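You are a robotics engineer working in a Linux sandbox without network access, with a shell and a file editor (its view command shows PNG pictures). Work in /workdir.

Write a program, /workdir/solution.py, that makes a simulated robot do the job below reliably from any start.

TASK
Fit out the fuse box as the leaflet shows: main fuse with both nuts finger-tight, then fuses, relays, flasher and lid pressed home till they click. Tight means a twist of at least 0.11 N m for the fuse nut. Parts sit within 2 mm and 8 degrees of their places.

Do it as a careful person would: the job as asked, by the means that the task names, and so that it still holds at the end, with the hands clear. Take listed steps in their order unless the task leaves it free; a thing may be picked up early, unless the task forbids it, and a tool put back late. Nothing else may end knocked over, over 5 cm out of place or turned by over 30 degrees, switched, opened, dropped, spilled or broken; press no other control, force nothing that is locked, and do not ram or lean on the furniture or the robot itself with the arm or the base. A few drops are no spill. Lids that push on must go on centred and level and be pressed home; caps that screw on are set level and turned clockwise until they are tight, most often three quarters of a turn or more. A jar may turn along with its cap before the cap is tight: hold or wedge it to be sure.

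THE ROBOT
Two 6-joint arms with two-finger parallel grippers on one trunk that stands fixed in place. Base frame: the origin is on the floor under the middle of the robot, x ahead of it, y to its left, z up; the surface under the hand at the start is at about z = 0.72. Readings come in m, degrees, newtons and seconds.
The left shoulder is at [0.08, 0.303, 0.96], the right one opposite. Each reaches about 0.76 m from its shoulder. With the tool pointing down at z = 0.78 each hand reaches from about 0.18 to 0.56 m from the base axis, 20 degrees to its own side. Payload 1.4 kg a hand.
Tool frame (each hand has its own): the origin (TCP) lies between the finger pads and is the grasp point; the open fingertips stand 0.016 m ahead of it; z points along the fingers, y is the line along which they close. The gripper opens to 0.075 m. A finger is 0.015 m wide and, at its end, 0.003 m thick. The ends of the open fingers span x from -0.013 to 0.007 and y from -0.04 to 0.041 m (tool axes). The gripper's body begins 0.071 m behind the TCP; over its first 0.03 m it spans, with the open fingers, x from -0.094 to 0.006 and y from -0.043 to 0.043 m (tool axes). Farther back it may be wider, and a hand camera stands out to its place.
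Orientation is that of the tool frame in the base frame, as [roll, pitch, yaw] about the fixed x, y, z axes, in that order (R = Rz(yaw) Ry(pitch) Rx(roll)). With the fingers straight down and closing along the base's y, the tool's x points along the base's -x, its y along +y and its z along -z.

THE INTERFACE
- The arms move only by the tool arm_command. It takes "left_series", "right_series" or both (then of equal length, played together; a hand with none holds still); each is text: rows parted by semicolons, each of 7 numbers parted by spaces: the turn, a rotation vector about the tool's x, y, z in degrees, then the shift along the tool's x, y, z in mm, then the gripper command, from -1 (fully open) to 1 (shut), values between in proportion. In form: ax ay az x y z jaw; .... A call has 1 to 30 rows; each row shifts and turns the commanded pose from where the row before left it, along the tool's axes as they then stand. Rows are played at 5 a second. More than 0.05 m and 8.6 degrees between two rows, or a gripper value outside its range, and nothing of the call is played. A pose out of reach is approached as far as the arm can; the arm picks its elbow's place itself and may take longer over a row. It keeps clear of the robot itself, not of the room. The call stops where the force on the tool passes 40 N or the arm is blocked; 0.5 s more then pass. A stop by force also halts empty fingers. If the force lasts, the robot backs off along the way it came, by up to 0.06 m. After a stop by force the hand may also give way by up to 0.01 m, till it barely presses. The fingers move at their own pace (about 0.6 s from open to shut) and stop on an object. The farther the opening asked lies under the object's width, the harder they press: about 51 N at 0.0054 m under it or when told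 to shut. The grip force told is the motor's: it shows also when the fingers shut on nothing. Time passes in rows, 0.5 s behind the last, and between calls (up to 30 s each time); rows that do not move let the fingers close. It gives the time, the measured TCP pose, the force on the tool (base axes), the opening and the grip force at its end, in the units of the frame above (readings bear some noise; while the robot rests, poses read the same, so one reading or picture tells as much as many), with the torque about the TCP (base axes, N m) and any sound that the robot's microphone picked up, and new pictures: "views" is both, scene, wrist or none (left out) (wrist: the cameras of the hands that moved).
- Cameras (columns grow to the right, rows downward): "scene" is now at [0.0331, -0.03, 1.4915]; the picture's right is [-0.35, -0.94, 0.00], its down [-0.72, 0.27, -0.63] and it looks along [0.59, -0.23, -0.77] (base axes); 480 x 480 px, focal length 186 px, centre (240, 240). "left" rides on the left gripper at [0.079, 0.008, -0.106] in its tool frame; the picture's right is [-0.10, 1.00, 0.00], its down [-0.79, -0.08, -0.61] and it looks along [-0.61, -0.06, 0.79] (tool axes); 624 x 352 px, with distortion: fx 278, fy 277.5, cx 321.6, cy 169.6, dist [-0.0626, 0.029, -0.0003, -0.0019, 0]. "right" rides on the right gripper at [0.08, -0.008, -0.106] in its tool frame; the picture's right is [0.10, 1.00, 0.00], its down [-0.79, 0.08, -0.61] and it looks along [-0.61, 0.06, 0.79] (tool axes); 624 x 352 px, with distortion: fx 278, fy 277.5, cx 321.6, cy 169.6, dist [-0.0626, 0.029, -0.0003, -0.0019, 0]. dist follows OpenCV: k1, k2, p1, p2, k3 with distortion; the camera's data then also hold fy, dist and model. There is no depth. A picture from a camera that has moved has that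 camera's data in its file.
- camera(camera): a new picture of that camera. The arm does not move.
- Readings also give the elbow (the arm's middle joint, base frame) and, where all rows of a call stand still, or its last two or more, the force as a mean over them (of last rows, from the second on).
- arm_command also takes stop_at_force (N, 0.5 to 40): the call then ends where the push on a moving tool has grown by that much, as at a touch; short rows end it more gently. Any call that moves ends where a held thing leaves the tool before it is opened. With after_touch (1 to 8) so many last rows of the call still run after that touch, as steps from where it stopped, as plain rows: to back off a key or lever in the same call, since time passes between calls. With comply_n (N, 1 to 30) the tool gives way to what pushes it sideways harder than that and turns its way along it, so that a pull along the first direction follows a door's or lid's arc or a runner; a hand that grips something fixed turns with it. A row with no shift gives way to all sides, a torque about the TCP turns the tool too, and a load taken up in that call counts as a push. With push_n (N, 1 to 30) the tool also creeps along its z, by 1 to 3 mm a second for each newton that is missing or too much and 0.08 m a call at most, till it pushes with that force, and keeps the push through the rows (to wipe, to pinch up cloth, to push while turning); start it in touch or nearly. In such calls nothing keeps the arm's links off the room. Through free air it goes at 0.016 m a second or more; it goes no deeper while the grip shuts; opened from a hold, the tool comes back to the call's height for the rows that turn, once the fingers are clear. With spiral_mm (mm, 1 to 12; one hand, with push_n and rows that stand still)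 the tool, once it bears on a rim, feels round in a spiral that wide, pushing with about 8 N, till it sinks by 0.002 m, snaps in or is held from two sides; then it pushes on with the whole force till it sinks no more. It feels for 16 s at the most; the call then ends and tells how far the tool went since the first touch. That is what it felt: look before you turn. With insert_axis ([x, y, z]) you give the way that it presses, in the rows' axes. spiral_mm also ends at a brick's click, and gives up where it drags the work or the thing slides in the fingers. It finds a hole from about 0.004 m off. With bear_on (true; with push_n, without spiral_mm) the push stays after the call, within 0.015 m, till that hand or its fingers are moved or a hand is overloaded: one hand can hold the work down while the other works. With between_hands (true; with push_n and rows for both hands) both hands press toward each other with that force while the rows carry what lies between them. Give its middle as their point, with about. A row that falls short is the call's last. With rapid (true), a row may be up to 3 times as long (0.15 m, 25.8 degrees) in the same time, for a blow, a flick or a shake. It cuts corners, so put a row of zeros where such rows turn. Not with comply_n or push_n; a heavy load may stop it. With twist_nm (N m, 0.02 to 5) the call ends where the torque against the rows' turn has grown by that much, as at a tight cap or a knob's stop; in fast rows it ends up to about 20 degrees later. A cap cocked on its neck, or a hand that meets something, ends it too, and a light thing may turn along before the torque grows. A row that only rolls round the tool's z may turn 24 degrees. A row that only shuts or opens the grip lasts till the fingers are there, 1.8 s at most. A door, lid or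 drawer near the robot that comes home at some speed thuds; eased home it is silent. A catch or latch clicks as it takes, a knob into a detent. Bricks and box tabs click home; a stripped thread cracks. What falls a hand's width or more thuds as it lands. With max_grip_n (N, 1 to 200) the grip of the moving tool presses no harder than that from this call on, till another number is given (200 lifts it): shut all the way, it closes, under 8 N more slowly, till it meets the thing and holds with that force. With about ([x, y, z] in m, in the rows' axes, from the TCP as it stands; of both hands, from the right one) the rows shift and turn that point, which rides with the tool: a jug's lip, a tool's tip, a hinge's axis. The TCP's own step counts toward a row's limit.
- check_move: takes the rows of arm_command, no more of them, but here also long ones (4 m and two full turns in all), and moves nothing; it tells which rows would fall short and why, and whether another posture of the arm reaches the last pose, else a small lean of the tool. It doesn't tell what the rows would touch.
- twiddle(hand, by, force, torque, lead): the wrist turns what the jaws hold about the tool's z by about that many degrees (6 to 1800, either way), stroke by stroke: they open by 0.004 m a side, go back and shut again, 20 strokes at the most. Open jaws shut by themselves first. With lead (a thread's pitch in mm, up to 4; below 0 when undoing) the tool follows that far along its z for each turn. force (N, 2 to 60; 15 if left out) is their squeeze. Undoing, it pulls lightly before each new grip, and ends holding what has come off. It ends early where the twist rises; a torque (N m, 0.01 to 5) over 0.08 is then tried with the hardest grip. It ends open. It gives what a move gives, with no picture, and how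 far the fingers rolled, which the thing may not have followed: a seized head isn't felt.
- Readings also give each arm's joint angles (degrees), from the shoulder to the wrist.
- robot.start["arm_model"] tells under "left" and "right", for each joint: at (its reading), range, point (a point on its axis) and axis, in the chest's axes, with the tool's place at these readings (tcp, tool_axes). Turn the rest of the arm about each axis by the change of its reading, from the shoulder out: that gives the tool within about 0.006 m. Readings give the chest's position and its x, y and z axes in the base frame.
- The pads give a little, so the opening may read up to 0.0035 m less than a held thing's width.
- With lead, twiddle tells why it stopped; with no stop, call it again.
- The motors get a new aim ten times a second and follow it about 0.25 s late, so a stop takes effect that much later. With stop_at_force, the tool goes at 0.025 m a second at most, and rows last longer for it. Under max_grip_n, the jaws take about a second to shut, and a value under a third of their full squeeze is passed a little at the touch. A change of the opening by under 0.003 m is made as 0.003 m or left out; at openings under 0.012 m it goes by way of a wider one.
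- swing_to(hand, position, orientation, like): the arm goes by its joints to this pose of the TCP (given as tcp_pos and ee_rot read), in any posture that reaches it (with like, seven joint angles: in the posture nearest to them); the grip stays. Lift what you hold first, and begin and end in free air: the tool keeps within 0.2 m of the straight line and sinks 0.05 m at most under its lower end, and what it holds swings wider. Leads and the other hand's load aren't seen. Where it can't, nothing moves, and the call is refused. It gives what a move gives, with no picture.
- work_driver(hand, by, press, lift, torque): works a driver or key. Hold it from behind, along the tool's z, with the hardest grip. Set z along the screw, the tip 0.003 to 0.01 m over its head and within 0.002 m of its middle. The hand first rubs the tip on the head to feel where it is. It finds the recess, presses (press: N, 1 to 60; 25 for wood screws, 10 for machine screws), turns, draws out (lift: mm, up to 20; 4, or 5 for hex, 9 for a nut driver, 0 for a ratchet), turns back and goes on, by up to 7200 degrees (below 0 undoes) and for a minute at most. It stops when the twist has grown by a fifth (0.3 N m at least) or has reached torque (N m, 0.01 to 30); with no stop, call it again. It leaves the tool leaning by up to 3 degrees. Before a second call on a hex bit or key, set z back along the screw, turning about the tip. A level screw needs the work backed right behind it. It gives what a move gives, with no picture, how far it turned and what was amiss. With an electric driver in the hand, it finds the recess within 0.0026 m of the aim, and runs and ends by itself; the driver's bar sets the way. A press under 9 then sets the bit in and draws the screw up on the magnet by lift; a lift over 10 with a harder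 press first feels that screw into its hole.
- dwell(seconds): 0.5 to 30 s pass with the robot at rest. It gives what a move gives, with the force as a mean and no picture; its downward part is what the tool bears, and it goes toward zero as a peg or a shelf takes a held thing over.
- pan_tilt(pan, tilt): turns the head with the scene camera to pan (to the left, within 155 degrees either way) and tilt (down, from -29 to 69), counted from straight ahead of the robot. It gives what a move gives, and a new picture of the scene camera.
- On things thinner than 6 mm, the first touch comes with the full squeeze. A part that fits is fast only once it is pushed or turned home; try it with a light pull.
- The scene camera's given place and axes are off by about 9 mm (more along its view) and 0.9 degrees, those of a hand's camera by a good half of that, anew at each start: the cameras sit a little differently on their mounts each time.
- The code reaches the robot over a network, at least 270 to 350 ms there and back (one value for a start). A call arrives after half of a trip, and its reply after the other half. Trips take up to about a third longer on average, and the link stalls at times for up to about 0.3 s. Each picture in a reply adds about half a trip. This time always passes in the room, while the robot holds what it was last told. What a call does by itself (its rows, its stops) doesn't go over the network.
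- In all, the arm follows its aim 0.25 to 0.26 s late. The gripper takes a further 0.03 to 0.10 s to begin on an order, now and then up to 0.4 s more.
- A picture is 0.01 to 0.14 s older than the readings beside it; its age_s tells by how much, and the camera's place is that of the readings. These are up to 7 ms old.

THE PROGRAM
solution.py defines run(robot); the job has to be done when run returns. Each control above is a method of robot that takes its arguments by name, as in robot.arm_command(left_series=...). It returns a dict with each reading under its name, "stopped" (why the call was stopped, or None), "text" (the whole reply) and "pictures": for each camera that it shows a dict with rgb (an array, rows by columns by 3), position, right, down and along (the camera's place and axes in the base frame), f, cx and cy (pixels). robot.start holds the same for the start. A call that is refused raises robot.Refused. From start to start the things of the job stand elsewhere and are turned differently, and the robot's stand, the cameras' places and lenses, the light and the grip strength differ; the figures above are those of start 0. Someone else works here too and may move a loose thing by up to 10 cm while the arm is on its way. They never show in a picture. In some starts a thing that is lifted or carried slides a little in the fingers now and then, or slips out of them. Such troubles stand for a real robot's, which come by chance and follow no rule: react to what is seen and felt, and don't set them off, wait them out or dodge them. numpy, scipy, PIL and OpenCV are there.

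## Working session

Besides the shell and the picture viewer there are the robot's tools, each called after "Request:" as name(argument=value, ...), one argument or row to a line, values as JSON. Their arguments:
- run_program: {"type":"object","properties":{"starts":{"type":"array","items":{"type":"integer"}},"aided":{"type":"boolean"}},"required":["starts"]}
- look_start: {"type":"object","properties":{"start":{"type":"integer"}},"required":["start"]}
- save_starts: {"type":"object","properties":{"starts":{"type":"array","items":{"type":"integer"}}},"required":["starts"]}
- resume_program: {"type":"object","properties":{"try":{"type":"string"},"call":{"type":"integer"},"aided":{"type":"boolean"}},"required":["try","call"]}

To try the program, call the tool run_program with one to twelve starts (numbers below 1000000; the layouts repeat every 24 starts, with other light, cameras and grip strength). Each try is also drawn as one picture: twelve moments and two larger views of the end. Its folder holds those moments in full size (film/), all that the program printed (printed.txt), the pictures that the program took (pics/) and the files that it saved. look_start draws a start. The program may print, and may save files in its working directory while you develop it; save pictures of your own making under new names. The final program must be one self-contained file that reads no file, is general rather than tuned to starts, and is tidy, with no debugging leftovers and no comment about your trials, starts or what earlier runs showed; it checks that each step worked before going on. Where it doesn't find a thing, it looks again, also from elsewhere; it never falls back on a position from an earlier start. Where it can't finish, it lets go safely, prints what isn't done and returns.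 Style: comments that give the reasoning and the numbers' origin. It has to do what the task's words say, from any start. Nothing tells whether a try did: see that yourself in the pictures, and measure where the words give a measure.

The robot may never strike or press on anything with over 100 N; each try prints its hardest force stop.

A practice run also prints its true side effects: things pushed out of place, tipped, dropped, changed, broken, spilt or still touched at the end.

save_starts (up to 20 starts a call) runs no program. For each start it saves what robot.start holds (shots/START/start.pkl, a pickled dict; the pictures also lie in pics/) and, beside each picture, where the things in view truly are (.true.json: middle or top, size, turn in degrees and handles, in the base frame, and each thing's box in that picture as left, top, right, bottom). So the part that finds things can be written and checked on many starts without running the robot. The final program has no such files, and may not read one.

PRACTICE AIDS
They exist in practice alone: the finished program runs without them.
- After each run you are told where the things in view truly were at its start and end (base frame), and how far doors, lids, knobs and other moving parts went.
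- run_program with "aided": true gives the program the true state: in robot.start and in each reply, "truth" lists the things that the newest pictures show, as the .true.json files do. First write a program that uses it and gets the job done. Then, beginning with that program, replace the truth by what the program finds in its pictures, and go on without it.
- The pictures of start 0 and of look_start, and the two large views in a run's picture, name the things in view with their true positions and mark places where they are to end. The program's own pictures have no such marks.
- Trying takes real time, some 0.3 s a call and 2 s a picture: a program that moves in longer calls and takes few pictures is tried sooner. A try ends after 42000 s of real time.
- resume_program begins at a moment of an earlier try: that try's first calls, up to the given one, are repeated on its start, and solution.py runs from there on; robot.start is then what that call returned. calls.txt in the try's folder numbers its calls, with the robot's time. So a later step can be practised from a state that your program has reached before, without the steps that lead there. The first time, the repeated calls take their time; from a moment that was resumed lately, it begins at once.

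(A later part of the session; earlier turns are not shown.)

```bash
cd /workdir; cat src/s5_room.py; cat src/dbg.py; cat dev/e12.py dev/e14.py dev/e18.py
```

```text
# ---------------------------------------------------------------- moving about the bench

PLATE = brick((-100, -520, 820), (150, 520, 905), None)      # the part of the robot that carries the arms
GUARD = brick((-100, -520, 795), (178, 520, 930), None)      # the controller stops a hand that enters this


def bounds(body, T):
    """A body at the pose T as an obstacle: the pose of its middle and its half size."""
    low, high = body.corners.min(0), body.corners.max(0)
    return T @ pose((low + high) / 2), (high - low) / 2


def clearances(T, points, radii, solids):
    """For each of the poses T, the least room between the points that ride on it and the solids."""
    room = np.full(len(T), 0.05, np.float32)
    world = points @ T[:, :3, :3].transpose(0, 2, 1).astype(np.float32) + T[:, None, :3, 3].astype(np.float32)
    low, high = world.min((0, 1), initial=9) - 0.1, world.max((0, 1), initial=-9) + 0.1
    for S, half in solids:
        extent = np.abs(S[:3, :3]) @ half
        if (S[:3, 3] + extent < low).any() or (S[:3, 3] - extent > high).any():
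            continue
        outside = np.abs((world - S[:3, 3].astype(np.float32)) @ S[:3, :3].astype(np.float32)) - half.astype(np.float32)
        inside = np.minimum(np.maximum(np.maximum(outside[..., 0], outside[..., 1]), outside[..., 2]), 0)
        np.maximum(outside, 0, out=outside)
        room = np.minimum(room, (np.sqrt(np.einsum("npd,npd->np", outside, outside)) + inside - radii).min(1))
    return room


class Room:
    """What is known of the bench, and the moves that keep clear of it."""

    def __init__(self, robot):
        self.robot = robot
        self.hands = [Hand(robot, "left"), Hand(robot, "right")]
        self.bench = 0.72           # as the task gives it, until the pictures tell it better
        self.box = self.leaflet = None
        self.parts = parts_list()

    def nearest_first(self, point):
        return sorted(self.hands, key=lambda hand: np.linalg.norm(hand.shoulder - point))

    def other(self, hand):
        return self.hands[hand is self.hands[0]]

    def bodies(self, without=()):
        """The known things, each as a convex body and its pose."""
        if self.leaflet is None:        # until the bench is known, keep high and in front
            bodies = [(brick((235, -400, -30), (500, 600, 300), None), self.box), (brick((-600, -900, -30), (600, 900, 35), None), self.box)]
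        else:                           # another leaflet stands left of ours
            bodies = [(body, self.box) for body in [CASE, LEDGE, FLANGES, BLOCK, NEIGHBOUR] + BOLTS + POSTS]
            bodies += [(LEAFLET, self.leaflet), (LEAFLET, self.leaflet @ shift(0.0, 0.74))]
        bodies += [(body, self.box) for body in WALLS]
        held = [hand.load for hand in self.hands]
        bodies += [(body, part.T) for part in self.parts if part.T is not None and part not in [*without, *held] for body in part.kind.shape.solids]
        return bodies + [(GUARD, np.eye(4))]

    def solids(self, without=()):
        return [bounds(body, T) for body, T in self.bodies(without)]

    def room(self, hand, T, opening=None, without=(), floor=True):
        """Clearance of the gripper, and of what it holds, at each of the poses T."""
        points, radii = gripper_points(round(hand.opening if opening is None else opening, 3))
        if hand.load is not None and hand.load not in without:
            skin = apply(hand.grip, hand.load.kind.shape.edges[0, ::3]).astype(np.float32)
            points, radii = np.vstack([points, skin]), np.r_[radii, np.zeros(len(skin), np.float32)]
        T = np.reshape(T, (-1, 4, 4))
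        room = clearances(T, points, radii, self.solids(without))
        if floor:
            room = np.minimum(room, (T[:, 2, :3] @ points.T + T[:, 2, 3:] - radii).min(1) - self.bench)
        return room

    def first_clear(self, hand, T, cost, needed, elbow=BENT, **options):
        """The postures for the poses T that are in reach and clear of things, cheapest first."""
        q = hand.postures(T, elbow)
        fine = np.flatnonzero(~np.isnan(q[:, 0]))
        fine = fine[np.argsort(cost(q)[fine])]
        for first in range(0, len(fine), 16):
            some = fine[first:first + 16]
            yield from q[some[self.room(hand, T[some], **options) > needed]]

    def route(self, hand, goal, start=None):
        """A joint path to the posture `goal` that keeps 20 mm from everything where it can."""
        start = hand.q if start is None else start
        ends = hand.tool([start, goal])
        needed = min(20 * MM, self.room(hand, ends).min()) - 2 * MM
        best = None
        for rise in (0.0, 0.03, 0.06, 0.1, 0.15):
            stops = [start]
            for T in ends:
                up = max(0.0, ends[:, 2, 3].min() + rise - T[2, 3])
                for inward in (0.0, 0.4, 1.0):       # a stretched arm can rise only by drawing in
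                    q = hand.postures(pose(up * (UP - inward * unit((T[:3, 3] - hand.shoulder) * (1, 1, 0)))) @ T, STRETCHED, DEG)
                    if up > 0 and not np.isnan(q[0]):
                        stops.append(q)
                        break
            path = [q for a, b in zip(stops, stops[1:] + [goal]) for q in hand.arc(b, a)]
            halves = [(a + b) / 2 for a, b in zip([start] + path, path)]
            room = self.room(hand, hand.tool(path + halves)).min()
            if best is None or room > best[0]:
                best = room, path
            if room > needed:
                break
        if best[0] < min(needed, 4 * MM):
            raise Trouble("no clear way for the %s arm" % hand.side)
        return best[1]

    def travel(self, hand, goal, alone=True):
        if alone:
            self.park(self.other(hand))
        path = [hand.q.copy()] + self.route(hand, goal)
        try:
            hand.follow(path[1:])
        except Trouble:        # something is in the way: back off from it
            reached = int(np.linalg.norm(path - hand.q, axis=1).argmin())
            hand.follow(path[reached::-1][:4], learn=False)
            raise
        hand.rebase()

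    def park(self, hand):
        """Out to the side, where the hand is in the way of neither the other one nor the head."""
        side = np.sign(hand.shoulder[1])
        goal = hand.solve(pose((0.25, side * 0.36, self.bench + 0.23), attitudes(-side * 15 * DEG)))
        if np.abs(goal - hand.q).max() > 4 * DEG:
            hand.follow(hand.arc(goal) if self.box is None else self.route(hand, goal))

    def view_poses(self, hand, target, distance, lean, roll, side=0.0, off=20 * DEG):
        """Tool poses that show `target` from `distance`, `off` away from the fingers' direction."""
        R = attitudes(heading(target - hand.shoulder), lean, roll, side)
        sight = R @ [-np.sin(off), 0, np.cos(off)]
        return poses(target - sight * distance[:, None] - R @ hand.eye[:3, 3], R), sight

    def view_posture(self, hand, target, near, needed=25 * MM, way=-UP):
        """A posture that shows `target` from about the distance `near`, looking along `way`; or None."""
        distance, lean, roll, side = combinations(near * np.array([1, 1.15, 1.3, 1.5, 1.8]), np.arange(-30, 56, 5) * DEG,
                                                  np.arange(-90, 91, 30) * DEG, np.array([-15, 0, 15]) * DEG)
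        T, sight = self.view_poses(hand, target, distance, lean, roll, side)
        cost = np.log(distance / np.clip(sight @ way, 0.05, 1) ** 2) + 0.05 * np.abs(roll) + 0.2 * np.abs(side)
        return next(self.first_clear(hand, T, lambda q: cost + 0.1 * np.abs(q[:, 5] - hand.q[5]), needed), None)

    def look(self, hand):
        hand.play([hand.command], views="wrist")       # the arm creeps on for a moment after a move
        return hand.view(hand.reply["pictures"][hand.side])

    def picture(self, hand, posture):
        """A view from a posture.  If the arm stops short, the view is as good for being known."""
        with contextlib.suppress(Trouble):
            self.travel(hand, posture)
        if np.abs(posture - hand.q).max() > 3 * DEG: log('PICTURE short', hand.stop, (posture - hand.q) / DEG)  #DBG
        return self.look(hand)

    def pictures(self, targets, near):
        """Views of points, each given with the way to look along it.  One hand does its share first."""
        views = []
        for hand in sorted(self.hands, key=lambda hand: abs(hand.tool()[1, 3])):
            own = [(point, way) for point, way in targets if self.nearest_first(point)[0] is hand]
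            while own:
                point, way = own.pop(int(np.argmin([np.linalg.norm(point - hand.tool()[:3, 3]) for point, _ in own])))
                posture = self.view_posture(hand, point, near, way=way)
                if posture is not None:
                    views.append(self.picture(hand, posture))
        return views

    # -- finding the box, and calibrating the arms on it

    def scene(self, pan=0.0, tilt=55.0):
        view = View(self.robot.pan_tilt(pan=pan, tilt=tilt)["pictures"]["scene"])
        keep_view(view)  #DBG
        return view

    def sight(self, hand, view):
        """Measures the box's marks in a picture, for the calibration."""
        seen = sight_box(view, self.box, loose=True) if len(hand.sightings) > 3 else None
        if seen is None:
            seen = sight_box(view, search_marks(view, self.box), loose=True)
        if seen is not None:
            view.rgb = view.free = None
            hand.sightings.append(view)
        return seen

    def find_box(self):
        for pan in (0.0, -20.0, 20.0):
            for box in box_candidates(self.scene(pan), self.bench):
                self.box = box
                hand = self.nearest_first(box[:3, 3])[0]
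                posture = self.view_posture(hand, box[:3, 3], 0.28, 48 * MM)
                seen = None if posture is None else self.sight(hand, self.picture(hand, posture))
                if seen is not None:
                    self.box = calibrate([hand], box, self.bench)
                    return
                self.park(hand)
        raise Trouble("the fuse box was not found")

    def study_box(self, hand, bends, count):
        """Looks at the box from postures that differ as much as they can with the elbow within `bends`."""
        if not hand.sightings:
            self.sight(hand, self.picture(hand, self.view_posture(hand, self.box[:3, 3], 0.28, 48 * MM)))
            self.box = calibrate([hand], self.box, self.bench)
        ranges = np.array([(-45, 45), (5, 80), bends, (-30, 82), (35, 145), (-110, 110)]) * DEG
        ranges[0] += hand.zeros[0] + hand.signs[0] * heading(self.box[:3, 3] - hand.shoulder)
        q = np.random.default_rng(0).uniform(*ranges.T, (20000, 6)).clip(*(hand.limits + np.array([6, -6]) * DEG).T)
        cameras = hand.tool(q) @ hand.eye
        rays = self.box[:3, 3] - cameras[:, :3, 3]
        (x, y, z), far = np.einsum("ni,nij->jn", rays, cameras[:, :3, :3]), np.linalg.norm(rays, axis=1)
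        off = np.hypot(x / 0.55, (y + 0.1 * z) / 0.27) / z.clip(1e-3)        # from the part of the picture above the fingers
        cost = np.max([off, np.abs(far - 0.25) / 0.1, (1 + rays[:, 2] / far) / 0.38], 0)
        q = q[np.argsort(cost)[:min(25 * count, (cost < 1.6).sum())]]
        q, chosen = q[self.room(hand, hand.tool(q)) > 45 * MM], [view.q for view in hand.sightings]
        for _ in range(min(count, len(q))):
            chosen.append(q[np.linalg.norm((q[:, None] - chosen) * (2, 1, 1, 1, 1, 0.5), axis=2).min(1).argmax()])
        chosen = chosen[len(hand.sightings):]
        while chosen:
            posture = chosen.pop(int(np.argmin([np.linalg.norm(q - hand.q) for q in chosen])))
            if self.sight(hand, self.picture(hand, posture)) is not None and len(hand.sightings) in (2, 4, 7):
                calibrate([hand], self.box, self.bench)
        self.box = calibrate(self.hands, self.box, self.bench)
import pickle as _pk, os as _os, time as _time, sys as _sys  #DBG
np.set_printoptions(precision=2, suppress=True, linewidth=220)  #DBG
_D = dict(n=0, calls=0, f=None, t=None, t0=_time.time(), on=_os.path.exists('.link'), sim=0)  #DBG
def log(*a):  #DBG
    if not _D['on']: return print(*a) if _os.environ.get('V') else None  #DBG
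    if _D['f'] is None: _D['f'] = open('log.txt', 'w')  #DBG
    print('[%d %d %.0f]' % (_D['calls'], _D['n'], _D['sim']), *a, file=_D['f'], flush=True)  #DBG
def trace(h, r):  #DBG
    if not _D['on']: return  #DBG
    if _D['t'] is None: _D['t'] = open('trace.txt', 'w')  #DBG
    _D['calls'] += 1; _D['sim'] = r['time']; _D['truth'] = r.get('truth')  #DBG
    extra = [l for l in r['text'].splitlines() if not l.startswith(('left_', 'right_', 'time', 'chest', 'head')) and 'joints allow' not in l]  #DBG
    print(_D['calls'], r['time'], '%.0f/%.0f' % (_time.time() - _D['t0'], _time.process_time()), _sys._getframe(2).f_code.co_name, h.side[0], 'tip', apply(h.tool(), (0, 0, TIP)) / MM, 'q', h.q / DEG, 'F', h.force, 'M', h.moment, 'op', h.opening, h.grip_force, r['stopped'] or '', *extra, file=_D['t'], flush=True)  #DBG
    if _time.time() - _D['t0'] > _D.get('limit', 1e9): raise _Stop()  #DBG
class _Stop(Exception): pass  #DBG
def keep_view(v):  #DBG
    if not _D['on']: return  #DBG
    _D['n'] += 1; v.n = _D['n']; d = dict(v.__dict__); d['side'] = d.pop('hand').side if 'hand' in d else 'scene'  #DBG
    d['rgb'] = cv2.imencode('.png', v.rgb)[1]; d['free'] = cv2.imencode('.png', v.free)[1]; d['truth'] = _D.get('truth')  #DBG
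    _os.makedirs('v', exist_ok=True); _pk.dump(d, open('v/%04d.pkl' % _D['n'], 'wb'))  #DBG
def load_view(run, n):  #DBG
    v = View.__new__(View); v.__dict__ = _pk.load(open('%s/v/%04d.pkl' % (run, n), 'rb'))  #DBG
    v.rgb = cv2.imdecode(v.rgb, -1); v.free = cv2.imdecode(v.free, -1); return v  #DBG
def draw(v, shapes, centre=None, size=60, zoom=4, text=''):  #DBG
    c = v.project(shapes[0][1][:3, 3] if centre is None else centre)  #DBG
    im = cv2.warpAffine(v.rgb[:, :, ::-1], np.array([[zoom, 0, zoom * (size / 2 - c[0])], [0, zoom, zoom * (size / 2 - c[1])]]), (int(size * zoom),) * 2, flags=cv2.INTER_CUBIC)  #DBG
    im = np.ascontiguousarray(np.clip(im * float(np.clip(150 / (np.percentile(im, 80) + 1), 1, 2.2)), 0, 255).astype(np.uint8))  #DBG
    for k, (shape, T) in enumerate(shapes):  #DBG
        for p in (v.project(apply(T, visible_edges(shape, T, v, ())[0])) - c + size / 2) * zoom:  #DBG
            cv2.circle(im, tuple(int(x) for x in np.clip(p, -1e4, 1e4) * 8), 6, [(255, 255, 0), (255, 0, 255), (0, 255, 0)][k % 3], -1, cv2.LINE_AA, 3)  #DBG
    cv2.putText(im, text, (3, 13), 0, .42, (0, 255, 255), 1); return im  #DBG
class _P(_pk.Pickler):  #DBG
    def persistent_id(self, o):  #DBG
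        if o is _D.get('robot', 0): return 'robot'  #DBG
        if isinstance(o, type) and globals().get(o.__name__) is o and o.__module__ == View.__module__: return 'c' + o.__name__  #DBG
        if isinstance(o, Kind): return 'k' + [k for k, v in KINDS.items() if v is o][0]  #DBG
        if isinstance(o, np.ndarray) and o.ndim > 1 and o.shape[:2] == (352, 624): return 'none'  #DBG
class _U(_pk.Unpickler):  #DBG
    def persistent_load(self, p): return _D.get('robot') if p == 'robot' else None if p == 'none' else KINDS[p[1:]] if p[0] == 'k' else globals()[p[1:]]  #DBG
def checkpoint(obj, name):  #DBG
    if not _D['on']: return  #DBG
    _D['robot'] = obj.robot; _os.makedirs('cp', exist_ok=True); log('checkpoint', name)  #DBG
    _P(open('cp/%09.1f_%s.pkl' % (_D['sim'], name.replace(' ', '_')), 'wb')).dump(obj)  #DBG
def restore(robot, path=None):  #DBG
    import glob; _D['robot'] = robot  #DBG
    if path is None:  #DBG
        c = glob.glob('/workdir/runs/*_start%s/cp/*.pkl' % _os.getcwd().split('start')[-1])  #DBG
        path = min(sorted(c)[::-1], key=lambda f: round(abs(float(f.split('/')[-1].split('_')[0]) - robot.start['time']), 1))  #DBG
    log('restore', path, robot and robot.start['time']); obj = _U(open(path, 'rb')).load()  #DBG
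    for h in obj.hands: h.errors = np.r_[h.errors, 0][:18]  #DBG
    for h in obj.hands if robot else (): q = h.q; h.read(robot.start); log('drift', (h.q - q) / DEG)  #DBG
    return obj  #DBG
_S = []  #DBG
def shot(v, shapes, text='', centre=None, size=None):  #DBG
    if not _D['on']: return  #DBG
    if size is None: size = float(np.clip(2.6 * 278 * (shapes[0][0].high - shapes[0][0].low).max() / np.linalg.norm(shapes[0][1][:3, 3] - v.centre), 60, 400))  #DBG
    _os.makedirs('s', exist_ok=True); _S.append(0)  #DBG
    cv2.imwrite('s/%04d.jpg' % len(_S), cv2.resize(draw(v, shapes, centre, size, 240.01 / size, '%d%s %s' % (v.n, v.hand.side[0], text)), (240, 240)))  #DBG
def keep_held(v, kind, T, r):  #DBG
    if not _D['on']: return  #DBG
    _os.makedirs('h', exist_ok=True); _pk.dump(([k for k, x in KINDS.items() if x is kind][0], T, [(h.tool(), h.opening, h.load is not None) for h in r.hands]), open('h/%04d.pkl' % v.n, 'wb'))  #DBG

def run(robot):
    s = int(_os.getcwd().split('start')[-1]); r = Fitter(robot); _D['limit'] = 30 * 60
    try:
        r.prepare()
        for k in {18: [9, 13, 17], 11: [5, 16, 17], 23: [12, 11, 17], 16: [0, 1, 2], 3: [0, 1, 2], 12: [0, 1, 2], 19: [16, 8, 17], 10: [14, 6, 17]}[s % 24]:
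            r.persist(r.fit, r.parts[k], 3)
            if k == 17: break
    except _Stop: print('time')

def fresh(robot, name='found'):
    import glob
    s = int(_os.getcwd().split('start')[-1]); r = restore(robot, sorted(glob.glob('/workdir/runs/*_start%d/cp/*_%s.pkl' % (s, name)))[-1])
    for h in r.hands: h.command = h.q.copy()
    for p, n in zip(r.parts, parts_list()): p.seat = n.seat
    return s, r

def tr(h, text):
    h.play([h.command] * 2, views='both')
    log(text, apply(h.tool(), (0, 0, TIP)) / MM, h.force, h.moment, h.opening, h.heard, [(t['name'][:5], t['centre'], t['yaw'], t['tilt'], t['foot_top_z']) for t in h.reply['truth'] if 'block' in t['name'] or 'ten' in t['name'] and t['centre'][1] < -0.3])
def run(robot):
    s, r = fresh(robot); _D['limit'] = 9 * 60
    def withdraw(h, distance=0):
        T = h.tool(); tr(h, 'start'); foot = apply(h.grip, h.load.kind.foot)
        for k in range(1, 6):
            h.settle(shift(z=2 * k * MM) @ T, foot); tr(h, 'lift %d' % (2 * k))
        for axis in (Y, X, Z):
            for k in range(3):
                for a in (4, -4): h.go(shift(z=10 * MM) @ T @ pose(foot, rot(axis * a * DEG)) @ pose(-foot), learn=False)
                tr(h, 'wiggle %s' % axis)
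        raise _Stop()
    r.withdraw = withdraw
    try: r.bring(r.parts[12])
    except _Stop: pass
```

```bash
cd /workdir; cat src/s6_find.py; cat src/s3k_kinds.py
```

```text
# ---------------------------------------------------------------- finding the parts

# Large parts first, so that their pins do not pass for small ones; those that look alike compete.
SEARCH_ORDER = (("lid",), ("main", "relay", "flasher"), ("cartridge",), ("blade",), ("nut",))


def local_peaks(values, radius, least):
    """The rows and columns of the local maxima, highest first."""
    top = cv2.dilate(values, np.ones((2 * radius + 1,) * 2))
    places = np.argwhere((values == top) & (values > least))
    return places[np.argsort(-values[tuple(places.T)])]


def is_black(T, views):
    """Whether the top of a relay-sized thing is black (0.6 of the bench's brightness or less) or grey (0.9 or more)."""
    top = T[:3, 3] + grid(*[np.arange(-8, 9, 2) * MM] * 2, 12 * MM)
    return bool(np.median([view.colour(view.project(top), "shade") for view in views]) < -0.14)


class Finder(Room):
    def paint(self, view, wanted=None):
        """Works out the colours of a picture.  Known things that share a part's colour count as unseen."""
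        def clear_of(T, *bodies):
            return view.outside([apply(T, fill(cuboid(body.corners.min(0), body.corners.max(0)), 0.05)) for body in bodies], 1)

        lid = self.parts[-1]
        view.free = view.free * clear_of(np.eye(4), PLATE) * (1 - clear_of(self.box, BENCH))
        if self.leaflet is not None:
            view.free = view.free * clear_of(self.leaflet, LEAFLET)
        case, block = clear_of(self.box, CASE, LEDGE, *BOLTS, *POSTS), clear_of(self.box, BLOCK)
        bench = 1 - clear_of(self.box, brick((-280, -500, -29), (190, 300, -28), None))
        classify(view, bench * view.free * case * block > 0, clear_of(self.box, FLANGES) == 0)
        haze = 1 if lid.T is None or lid is wanted else clear_of(lid.T, lid.kind.shape.solids[1])
        for colour, seen in ("dark", case * block), ("neutral", case * haze), ("black", case), ("warm", block):
            view.colours[colour][seen == 0] = 128

    def level(self, points):
        """Height of whatever lies under the points, loose things aside."""
        flat, height = apply(inv(self.box), points)[..., :2], np.full(np.shape(points)[:-1], self.bench)
        for body in FLANGES, *BOLTS, CASE, BLOCK:
            low, high = body.corners.min(0), body.corners.max(0)
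            height[((flat > low[:2]) & (flat < high[:2])).all(-1)] = self.box[2, 3] + high[2]
        return height

    def rested(self, kind, T):
        """The poses T, raised or lowered until the part bears on what is under it."""
        points = kind.shape.edges[0, ::3] @ T[:, :3, :3].transpose(0, 2, 1)
        heights = (self.level(T[:, None, :3, 3] + 0.85 * points) - points[..., 2]).max(1)
        return poses(np.c_[T[:, :2, 3], heights], T[:, :3, :3])

    def unhidden(self, view, point, without=()):
        """A mask of the pixels in which no known thing stands between the camera and `point`."""
        bodies = []
        for S, half in self.solids([self.parts[-1], *without]):        # the lid is clear
            here, eye = apply(inv(S), [point, view.centre])
            k = (np.abs(here) - half).argmax()        # the face that parts the body from the point
            if 0 < abs(here[k]) - half[k] < 0.08 and eye[k] * np.sign(here[k]) < half[k] and half.max() < 0.15:
                bodies.append(apply(S, fill(cuboid(-half, half), 0.05)))
        return view.outside(bodies, 1)

    def showing(self, views, point, size, count=3):
        """The views that show a thing of this size at `point` best: whole, near and steep."""
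        spots, ranked, clear = cuboid((-size, -size, 0), (size, size, size / 2))[None], [], []
        for view in views:
            ray, share = view.centre - point, view.sample(view.project(point + 1.3 * spots), view.free).mean()
            if ray @ view.T[:3, 2] < 0 and share > 0.6:
                ranked.append((ray @ ray / ray[2] / share ** 4, view))
        for rank, view in sorted(ranked, key=lambda item: item[0])[:2 * count]:
            mask = self.unhidden(view, point)
            share = view.sample(view.project(point + 0.6 * spots), mask).mean()
            if share > 0.3:
                clear.append((rank / share ** 4, view, mask))
        clear.sort(key=lambda item: item[0])
        return [view.masked(mask) for rank, view, mask in clear[:count] if rank < 2.5 * clear[0][0]]

    def find_leaflet(self, views):
        """The leaflet's foot is a long white strip."""
        for view in views:
            self.paint(view)
        cell = 2 * MM
        xs, ys = np.arange(0.1, 0.34, cell), np.arange(-0.4, 0.5, cell)
        paper = evidence(views, apply(self.box, grid(xs, ys, -BOX_HEIGHT)), "neutral")

        def draw(yaw):
            x, y, _ = np.moveaxis(apply(turn(z=-yaw), grid(np.arange(-30, 31) * cell, np.arange(-125, 126) * cell)), -1, 0)
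            return np.where((x > 0) & (np.abs(y) < 0.21), 1, -1).astype(np.float32) * (np.abs(x) < 0.016) * (np.abs(y) < 0.245)

        _, yaw, row, column = best_matches(paper, draw, np.arange(-10, 10.1, 0.5) * DEG)[0]
        self.leaflet = self.box @ shift(xs[row], ys[column], -BOX_HEIGHT) @ turn(z=yaw) @ LEAFLET_LEAN

    def fit_resting(self, kind, up, point, views):
        """The pose near `point` at which a part that lies with `up` upward best explains the views."""
        score = functools.partial(agreement, kind.shape, views=views)
        x, y, yaw = combinations(point[0] + np.array([-3, 3]) * MM, point[1] + np.array([-3, 3]) * MM, np.arange(0, 360, 15) * DEG)
        T = kind.resting(up, x, y, yaw, self.level(point))
        if kind.name == "flasher":        # it may have rolled
            T = np.concatenate([T @ turn(z=roll * DEG) for roll in (0, 45, 90, 135)])
        T = evolve(score, T, np.array([2, 2, 0, 0, 0, 8]) * U6)
        around = self.level(point + cuboid((-1, -1, 0), (1, 1, 0)) * kind.shape.high.max() * 1.3)
        level = self.sharpen(kind, T, views, [2, 2, 0.1, 0.1, 0.1, 8])
        if kind.name == "lid" or np.ptp(around) < 1 * MM:
            return level
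        T = evolve(score, T[None], np.array([3, 3, 0, 14, 14, 8]) * U6, 7, mend=functools.partial(self.rested, kind))
        leaning = self.sharpen(kind, T, views, [2, 2, 0.7, 5, 5, 8])
        return leaning if leaning[0] > level[0] - 0.03 else level

    def sharpen(self, kind, T, views, spread):
        """Draws the pose onto the edges; returns how well it then fits, and the pose."""
        sharp, _ = fit_edges(kind.shape, T, views, spread * U6, reach=6 if kind.name == "lid" else 3)
        before, after = overlap(kind.shape, T, views), overlap(kind.shape, sharp, views)
        return (after, sharp) if after > before - 0.12 else (before, T)

    def candidates(self, kind, views, ground, any_face):
        """Scores, poses and views of the likeliest parts of a kind that lie on the points `ground`."""
        points = ground + (0, 0, kind.resting(kind.ups[0], 0, 0, 0.0, 0)[2, 3] + 1 * MM)
        plane = evidence(views, points, kind.colour)
        if kind.name == "lid":        # its dark handle lies in the middle of a haze
            plane = np.minimum(plane, 3 * cv2.blur(evidence(views, points, "haze"), (45, 45)))
        width = np.prod(kind.half) ** (1 / 3) / np.linalg.norm(points[1, 0] - points[0, 0])
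        blobs = cv2.GaussianBlur(plane.clip(0), (0, 0), 0.6 * width) - cv2.GaussianBlur(plane.clip(0), (0, 0), 1.5 * width)
        peaks = [point for point in points[tuple(local_peaks(blobs, int(1.5 * width), 0.08).T)] if point[0] > 0.18 and not self.occupied(point)]
        options = []
        for point in peaks[:9 if kind.colour in ("neutral", "dark") else 5]:
            seen = self.showing(views, point, kind.half.max())
            if seen:
                fits = [self.fit_resting(kind, kind.ups[0], point, seen)]
                if 0.2 < fits[0][0] < 0.6 and kind.colour not in ("neutral", "dark") or any_face:
                    ups = kind.ups[1:-1 if kind.name == "blade" and point[2] < self.bench + 0.015 else None]        # it stands only in a slot
                    fits += [(score - 0.1, T) for up in ups for score, T in [self.fit_resting(kind, up, point, seen)]]
                    log('faces', kind.name, np.array([(s, crispness(kind.shape, T, seen)) for s, T in fits]).ravel())  #DBG
                options.append((*max(fits, key=lambda fit: fit[0] * crispness(kind.shape, fit[1], seen) ** 2), seen))
        return [option for option in options if self.possible(kind, option[1])]

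    def possible(self, kind, T):
        """Whether a part can lie there: on the bench, which begins at x = 0.17.  Black things may pass
        for the lid's handle, but then the lid would be inside a fixture."""
        points = apply(shift(z=6 * MM) @ T, kind.shape.edges[0]).astype(np.float32)
        return T[0, 3] > 0.18 and (kind.name != "lid" or clearances(np.eye(4)[None], points, 0 * points[:, 0], self.solids(self.parts))[0] > -5 * MM)

    def occupied(self, point):
        bodies = [bounds(body, part.T) for part in self.parts if part.T is not None for body in part.kind.shape.solids]
        return any(np.all(np.abs(apply(inv(S), point)) < half + 3 * MM) for S, half in bodies + [bounds(post, self.box) for post in POSTS])

    def detect(self, views, least, any_face=False):
        """Places those parts that are missing and that the views show with a score over `least`."""
        for view in views:
            self.paint(view)
        ground = apply(self.box, grid(np.arange(-0.32, 0.32, 2 * MM), np.arange(-0.56, 0.52, 2 * MM)))
        ground[..., 2] = self.level(ground)
        for names in SEARCH_ORDER:
            missing = [part for part in self.parts if part.T is None and part.kind.name in names]
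            options = [(*option, kind) for kind in dict.fromkeys(part.kind for part in missing) for option in self.candidates(kind, views, ground, any_face)]
            for score, T, seen, kind in sorted(options, key=lambda option: -option[0]):
                part = next((part for part in missing if part.T is None and part.kind is kind and part.black in (None, is_black(T, seen))), None)
                if score > 0.15: log('cand', kind.colour, kind.name, '%.2f' % score, apply(inv(self.box), T[:3, 3]) / MM, part is not None and not self.occupied(T[:3, 3]))  #DBG
                if part is not None and score > least and not self.occupied(T[:3, 3]):
                    part.T = read_print(kind, T, views, self.bodies(self.parts[-1:]))
                    part.score = score  #DBG
            if missing and "lid" in names:
                for view in views:
                    self.paint(view)

    def survey(self, step=0.0):
        """Views of the whole bench around the box; `step` shifts them."""
        places = [(x, y) for x in (-0.22, -0.11, 0.0, 0.1, 0.19) for y in (0.27, 0.1, -0.07, -0.24, -0.41)] + [(-0.08, 0.44), (0.1, 0.44)]
        return self.pictures([(apply(self.box, (x - step / 2, y + step, -BOX_HEIGHT)), -UP) for x, y in places], 0.26)

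    def close_looks(self, parts):
        """Near views of parts; of those with print on their head, from both ends."""
        return self.pictures([(part.T[:3, 3], unit(-UP + side * part.T[:3, 2] * (1, 1, 0))) for part in parts
                              if part.kind.name != "lid" for side in ((0.8, -0.8) if part.kind.name in PRINTED else (0,))], 0.17)

    def confirm(self, views, any_face):
        """Takes near views of all that might be a missing part, and places those that hold up."""
        for _ in range(2):
            missing = [part for part in self.parts if part.T is None]
            self.detect(views, 0.15, any_face)
            guessed = [part for part in missing if part.T is not None]
            if guessed:
                views += self.close_looks(guessed)
                for part in guessed:
                    part.T = None
                self.detect(views, 0.33, any_face)
            if not guessed or all(part.T is not None for part in missing):
                break

    def search(self, wanted, near=None):
        """Finds the wanted parts: first around the point `near`, then all over the bench."""
        if near is not None:
            spots = near * (1, 1, 0) + self.bench * UP + np.array([(-0.05, 0, 0), (0.05, 0.04, 0), (0.05, -0.04, 0)])
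            self.confirm(self.pictures([(spot, -UP) for spot in spots], 0.24), True)
        for step in (0.0, 0.08, -0.05):
            if any(part.T is None for part in wanted):
                views = self.survey(step)
                if self.leaflet is None:
                    self.find_leaflet(views)
                for part in self.parts:        # one may have been moved, or taken for another
                    part.T = part.T if part.fitted else None
                self.confirm(views, near is not None or step != 0)
        for part in wanted: log('FOUND', part.name, *(() if part.T is None else ('%.2f' % part.score, part.T[:3, 3], part.T[2, :3])))  #DBG

    def search_again(self, part):
        near, part.T = None if part.T is None else part.T[:3, 3], None
        self.search([part], near)

    def locate(self, part, view, read=True):
        """Corrects a lying part's pose by a near view.  Returns False if that shows it is not there."""
        kind, turning = part.kind, 3 if part.kind.name == "flasher" else 7        # a round thing looks alike from all sides
        self.paint(view, part)
        view = view.masked(self.unhidden(view, part.T[:3, 3], [part]))
        shown = view.sample(view.project(apply(part.T, kind.opaque.edges[:1])), view.free).mean()
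        T = evolve(functools.partial(agreement, kind.shape, views=[view]), part.T[None], np.array([2.5, 2.5, 0.5, 0, 0, turning]) * U6)
        score, T = self.sharpen(kind, T, [view], [2, 2, 0.7, 0.5, 0.5, turning])
        T = slide(T, part.T, view, np.array([2, 2, 0.7]))
        better = crispness(kind.shape, T, [view]) > 0.9 * crispness(kind.shape, part.T, [view])
        log('locate', part.name, '%.2f shown %.2f' % (score, shown), better, (T - part.T)[:3, 3] / MM, rotvec(T[:3, :3] @ part.T[:3, :3].T) / DEG); shot(view, [(kind.shape, T)], 'loc %.2f %.2f %d' % (score, shown, better))  #DBG
        if better and score > (0.25 if shown > 0.8 else 0.45):
            part.T = read_print(kind, T, [view], self.bodies([part, self.parts[-1]])) if read else T
        return score > 0.25 or shown < 0.6

    def trace_held(self, kind, T, views, sideways, depth):
        """The pose of a held part as the last view has it.  It is sought within 6 mm along the tool's x, and
        `sideways` mm along its y; `depth` tells how likely it is to be off along z, compared with x."""
        view, bare = views[-1], [copy.copy(view) for view in views]
        fingers = [(Solid(corners / MM, None), hand.tool()) for hand in self.hands for corners in finger_solids(hand.opening + 1.5 * MM)]
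        for other in bare:
            other.T, other.free = view.T, view.outside([])
        self.paint(view)
        view = view.masked(view.outside([apply(S, body.corners) for body, S in fingers], 2))
        steps = grid(np.arange(-6, 6.1, 0.25), np.linspace(-sideways, sideways, int(6 * sideways) + 1)).reshape(-1, 3)
        options = poses(T[:3, 3] + steps @ view.tool[:3, :3].T * MM, T[:3, :3])
        score = match_edges(kind.opaque, T, bare, fingers, options[:, :3, 3] - T[:3, 3]) - 0.08 * np.log(1 + (steps ** 2).sum(1))
        if kind.colour not in ("neutral", "dark"):
            area, right, wrong = coverage(kind.shape, options, [view])[:, 0]
            score += 6 * (right - wrong) / area
        seen = slide(options[score.argmax()], T, view, np.array([1, min(sideways / 3, 1), depth]), view.tool[:3, :3])
        log('held', view.hand.side, '%.2f' % score.max(), (seen - T)[:3, 3] @ view.tool[:3, :3] / MM); shot(bare[-1], [(kind.opaque, seen)], 'hand'); keep_held(view, kind, T, self)  #DBG
        return seen

    def in_hand(self, hand, T):
        """Goes to the pose T, and sees whether the held part has slid.  A picture from a little to the
        side tells its edges from those of the things behind it."""
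        aside = T @ poses(cuboid((5, 5, 0), (-5, -5, 0)) * MM, np.eye(3))
        self.travel(hand, hand.solve(aside[np.nan_to_num(hand.postures(aside, STRETCHED)[:, 2]).argmax()]))
        kind, first = hand.load.kind, self.look(hand)
        hand.go(T)
        view = self.look(hand)
        hand.check_load()
        seen = self.trace_held(kind, view.tool @ hand.grip, [first, view], 0.7, 0.6)
        hand.grip = inv(view.tool) @ (read_print(kind, seen, [view]) if kind.name == "flasher" else seen)
        hand.grip[1, 3] = np.clip(hand.grip[1, 3], -0.7 * MM, 0.7 * MM)        # the fingers centre it

    def box_in(self, view):
        """The box's pose as a picture has it, or else as the last one had it."""
        hand, covers = view.hand, [(part.kind, part.T) for part in self.parts if part.fitted]
        if hand.load is not None:
            covers.append((hand.load.kind, view.tool @ hand.grip))
        box = sight_box(view, self.box, [apply(inv(self.box) @ T, body.corners) for kind, T in covers
                                         for body in kind.shape.solids[:1 if kind.name == "lid" else None]])     # the lid is clear
        log('box', *(() if box is None else (view.marks[0], between(self.box, box) / U6)))  #DBG
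        hand.box = hand.box if box is None else box
        return hand.box


# ---------------------------------------------------------------- the parts
# A part's frame has its origin in the middle of its body; when it is fitted, its axes are the box's,
# and its head points up.  Sizes were measured with the hand cameras.

X, Y, Z = np.eye(3)
# The flat of a finger near its tip, in the tool frame.
PAD = np.array([(x, 0, 16 - s) for s in np.arange(0, 26, 0.5) for x in np.arange(6, -7.1 - 1.1 * s, -0.5)]) * MM


class Grip:
    """A way to hold a part: closing along `across` from the side `up`, with the tool leaning by `lean`.

    The fingers reach `depth` under the part's face.  They are centred on it, or else they leave
    `out` of its head free for the other hand.  `G` is the tool's pose in the part's frame.
    """

    def __init__(self, kind, up, across, lean, depth, out=None):
        self.touch = depth > np.ptp(kind.body.corners @ up) - 0.5 * MM      # the fingertips go down to the bench
        if kind.name == "main" and up[2] > 0.5 and abs(across[1]) > 0.5:
            depth = min(depth, 10.5 * MM)                                    # or to the main fuse's tabs
        self.up, self.lean, self.depth, self.out = up, lean, depth, out
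        corners = kind.shape.corners if abs(across[2]) > 0.5 else kind.body.corners
        low, high = (corners @ across).min(), (corners @ across).max()
        self.width = high - low
        R = rot((0, -lean, 0))
        pad = PAD @ R.T
        sunk = depth - pad[:, 2].max()
        touching = pad[pad[:, 2] + sunk > 0, 0]
        along = -touching.mean() if out is None else kind.half[2] - out - touching.max()
        face = pose(up * (kind.body.corners @ up).max() + across * (low + high) / 2, np.array([np.cross(up, across), across, -up]).T)
        self.G = face @ pose((along, 0, sunk), R)


class Kind:
    """A sort of part.

    ups    directions that can point up when it lies, one of each set that looks alike
    depth  how far below its head the fingers hold it when they fit it (mm)
    entry  how far above its seat it first meets the box (mm)
    turns  how many turns about its z fit its seat
    """

    def __init__(self, name, solids, ups, depth, entry, turns=2):
        self.name, self.shape, self.ups = name, Shape(solids, name == "flasher"), np.array(ups, float)
        self.body, self.colour = solids[0], solids[0].colour
        self.opaque = Shape(solids[:1], False) if name == "lid" else self.shape
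        self.half = self.body.corners.max(0)
        self.depth, self.entry = depth * MM, entry * MM
        self.hover = 42 * MM if name == "lid" else self.entry + 12 * MM        # the lid has to clear the relays
        self.foot = self.shape.low * Z
        self.turns = np.array([turn(z=2 * np.pi * k / turns) for k in range(turns)])
        self.flat = name in ("nut", "main", "lid")        # fitted as it lies; the others lie on their side

    def resting(self, up, x, y, yaw, level):
        """Poses on a level surface; `yaw` is the heading of the head, or else of the part's x."""
        ahead = X if abs(up[2]) > 0.5 else Z
        R = Rotation.from_rotvec(np.multiply.outer(yaw, UP)).as_matrix() @ np.array([ahead, np.cross(up, ahead), up])
        corners = self.body.corners if self.name == "blade" else self.shape.corners
        return poses(np.stack(np.broadcast_arrays(x, y, level - (corners @ up).min()), -1), R)

    def up(self, T):
        """The direction of the part that points up at the pose T."""
        if self.name == "flasher" and abs(T[2, 2]) < 0.7:
            return unit(T[2, :3] * (1, 1, 0))
        normals = self.body.planes[:, :3]
        return normals[(normals @ T[2, :3]).argmax()].round(6)

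    def acrosses(self, up):
        """The directions along which the fingers can close, coming from `up`."""
        if abs(up[2]) < 0.5:
            lines = [Z] if self.name == "nut" else [np.cross(Z, up), Z]
        elif self.name == "nut":
            lines = [rot((0, 0, k * 60 * DEG)) @ Y for k in range(3)]
        else:
            lines = [Y, X]
        return [sign * line for line in lines for sign in (1, -1)]

    def deepest(self, up):
        """How deep the fingers go for a part that lies on the bench."""
        height = np.ptp(self.shape.corners @ up)
        return self.depth if up[2] > 0.5 else height if height < 8 * MM else min(height - 2 * MM, 21 * MM)

    def top_grips(self):
        """Grips for fitting it."""
        return [Grip(self, Z, across, lean * DEG, self.depth) for across in self.acrosses(Z) for lean in (0, 10, 20, 30, 40, 48, -15, -30)]

    def side_grips(self, up):
        """Grips for offering it to the other hand."""
        out = min(self.depth + 2.5 * MM, 1.22 * self.half[2])
        return [Grip(self, up, np.cross(Z, up), lean * DEG, self.deepest(up), out) for lean in (0, -15, -30, 12)]

    def any_grips(self, up):
        """Grips for moving it."""
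        return [Grip(self, up, across, lean * DEG, self.deepest(up) * share)
                for across in self.acrosses(up) for lean in (0, 15, 30, 40, 50, -20, -40) for share in (1.0, 0.7)]


def centred(size, colour, at=(0, 0, 0)):
    return brick(np.array(at) - np.array(size) / 2, np.array(at) + np.array(size) / 2, colour)


def blade(colour):
    pins = [centred((5.2, 0.7, 6.5), "neutral", (x, 0, -9.4)) for x in (-4.65, 4.65)]
    return Kind("blade", [centred((19.1, 5.1, 12.3), colour)] + pins, [Y, X, Z], 7, 6.5)


def cartridge(colour):
    return Kind("cartridge", [centred((12, 14, 22), colour)], [X, Y, Z], 6, 12.5)


def relay(colour):
    pins = [centred((0.8, 6.3, 11), "warm", (8.4, 0, -18))]
    pins += [centred((6.3, 0.8, 11), "warm", (x, y, -18)) for x, y in ((0, 8.4), (0, -8.4), (-8.0, 0))]
    return Kind("relay", [centred((28, 28, 25), colour)] + pins, [-Y, -Z, Z], 11, 11, turns=1)


KINDS = {**{colour + " blade": blade(colour) for colour in ("red", "blue", "yellow", "green", "warm")},
         **{colour + " cartridge": cartridge(colour) for colour in ("pink", "green")},
         **{colour + " relay": relay(colour) for colour in ("neutral", "blue")},
         "flasher": Kind("flasher", [prism(14, -10, 13, "neutral"), prism(14, -13, -10, "black")]
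                         + [centred((6.3, 0.8, 11), "warm", (0, y, -18.5)) for y in (-5, 5)], [Y, -Z, Z], 11, 11),
         "nut": Kind("nut", [prism(7.5, -5, 5, "neutral", 6)], [Z, Y], 10, 14.2, turns=24),
         "main": Kind("main", [centred((18, 26, 12), "neutral")] + [centred((16, 21, 1.5), "warm", (0, y, -5.25)) for y in (-23.5, 23.5)],
                      [Z, -Z, X], 12, 16),
         "lid": Kind("lid", [centred((14.5, 50, 14), "dark"), brick((-71, -98.5, -52), (71, 98.5, -7), None)], [Z], 11.5, 5.5)}


class Part:
    """One part of the job.  `seat` is its pose in the box frame when it is fitted."""

    def __init__(self, name, kind, x, y, z, black=None):
        self.name, self.kind, self.seat = name, KINDS[kind], shift(x * MM, y * MM, z * MM)
        self.black = black      # what tells it from a grey or black part of like shape
        self.T = None           # where it was last seen
        self.turned = 0.0       # how far a nut has been screwed on
        self.fitted = self.done = self.doubted = False


def parts_list():
    """The parts in the order of the leaflet."""
    blades = [("10 A", "red"), ("15 A", "blue"), ("20 A", "yellow"), ("10 A", "red"),
              ("30 A", "green"), ("15 A", "blue"), ("5 A", "warm"), ("20 A", "yellow")]
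    return [Part("main fuse", "main", 0.5, -43, 9.3), Part("left nut", "nut", 0.5, -18, 9.8), Part("right nut", "nut", 0.5, -68, 9.8),
            Part("30 A cartridge", "pink cartridge", 0.6, 74, -1.5), Part("40 A cartridge", "green cartridge", 0.6, 36, -1.5),
            Part("horn relay", "neutral relay", 43.5, 70.1, 12.5, True), Part("fan relay", "blue relay", 43.5, 23.1, 12.5),
            Part("pump relay", "neutral relay", 43.5, -23.9, 12.5, False), Part("flasher", "flasher", 43.5, -70, 13, False),
            *[Part("%s fuse of slot %d" % (rating, k + 1), colour + " blade", -43.4, 70 - 20 * k, 6.15)
              for k, (rating, colour) in enumerate(blades)],
            Part("lid", "lid", 0, 0, 46.5)]
```

```bash
cd /workdir; ls -d runs/04* runs/039*; grep -l "stroke" runs/0[34]*/log.txt | tail -5; cat tools/story; cat tools/ed; cat tools/build
```

```text
runs/039_start10
runs/039_start11
runs/039_start12
runs/039_start19
runs/040_start10
runs/040_start12
runs/040_start19
runs/041_start11
runs/041_start12
runs/041_start16
runs/041_start3
runs/042_start10
runs/042_start11
runs/042_start23
runs/043_start23
runs/033_start12/log.txt
runs/033_start3/log.txt
runs/036_start12/log.txt
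runs/036_start16/log.txt
runs/036_start3/log.txt
#!/bin/bash
# tools/story RUN [pattern]
for d in /workdir/runs/$1*; do echo "== $(basename $d)"; grep -E "${2:-TROUBLE|RESULT|DRAG|PICK|MEET|checkpoint (found|calib|gath)}" $d/log.txt | sed -E 's/ +/ /g; s/\[ /[/g; s/\.( |\])/\1/g; s/ fuse of slot /#/' | cut -c1-${3:-110}; done
#!/bin/bash
# python from stdin with sub()/cut(), then build
cd /workdir; (echo "import sys;sys.path.insert(0,'tools');from sub import *"; cat) | python3 - && tools/build "$@"
#!/bin/bash
# tools/build [extra.py ...]  -> solution.py (debug);  tools/build final -> stripped
cd /workdir; export LC_ALL=C
if [ "$1" = final ]; then cat $(ls src/s[0-9]*.py | sort) | grep -v '#DBG$' > solution.py
else cat $(ls src/s[0-9]*.py | sort) src/dbg.py > dev/sol.py; cat dev/sol.py "$@" > solution.py; fi
```

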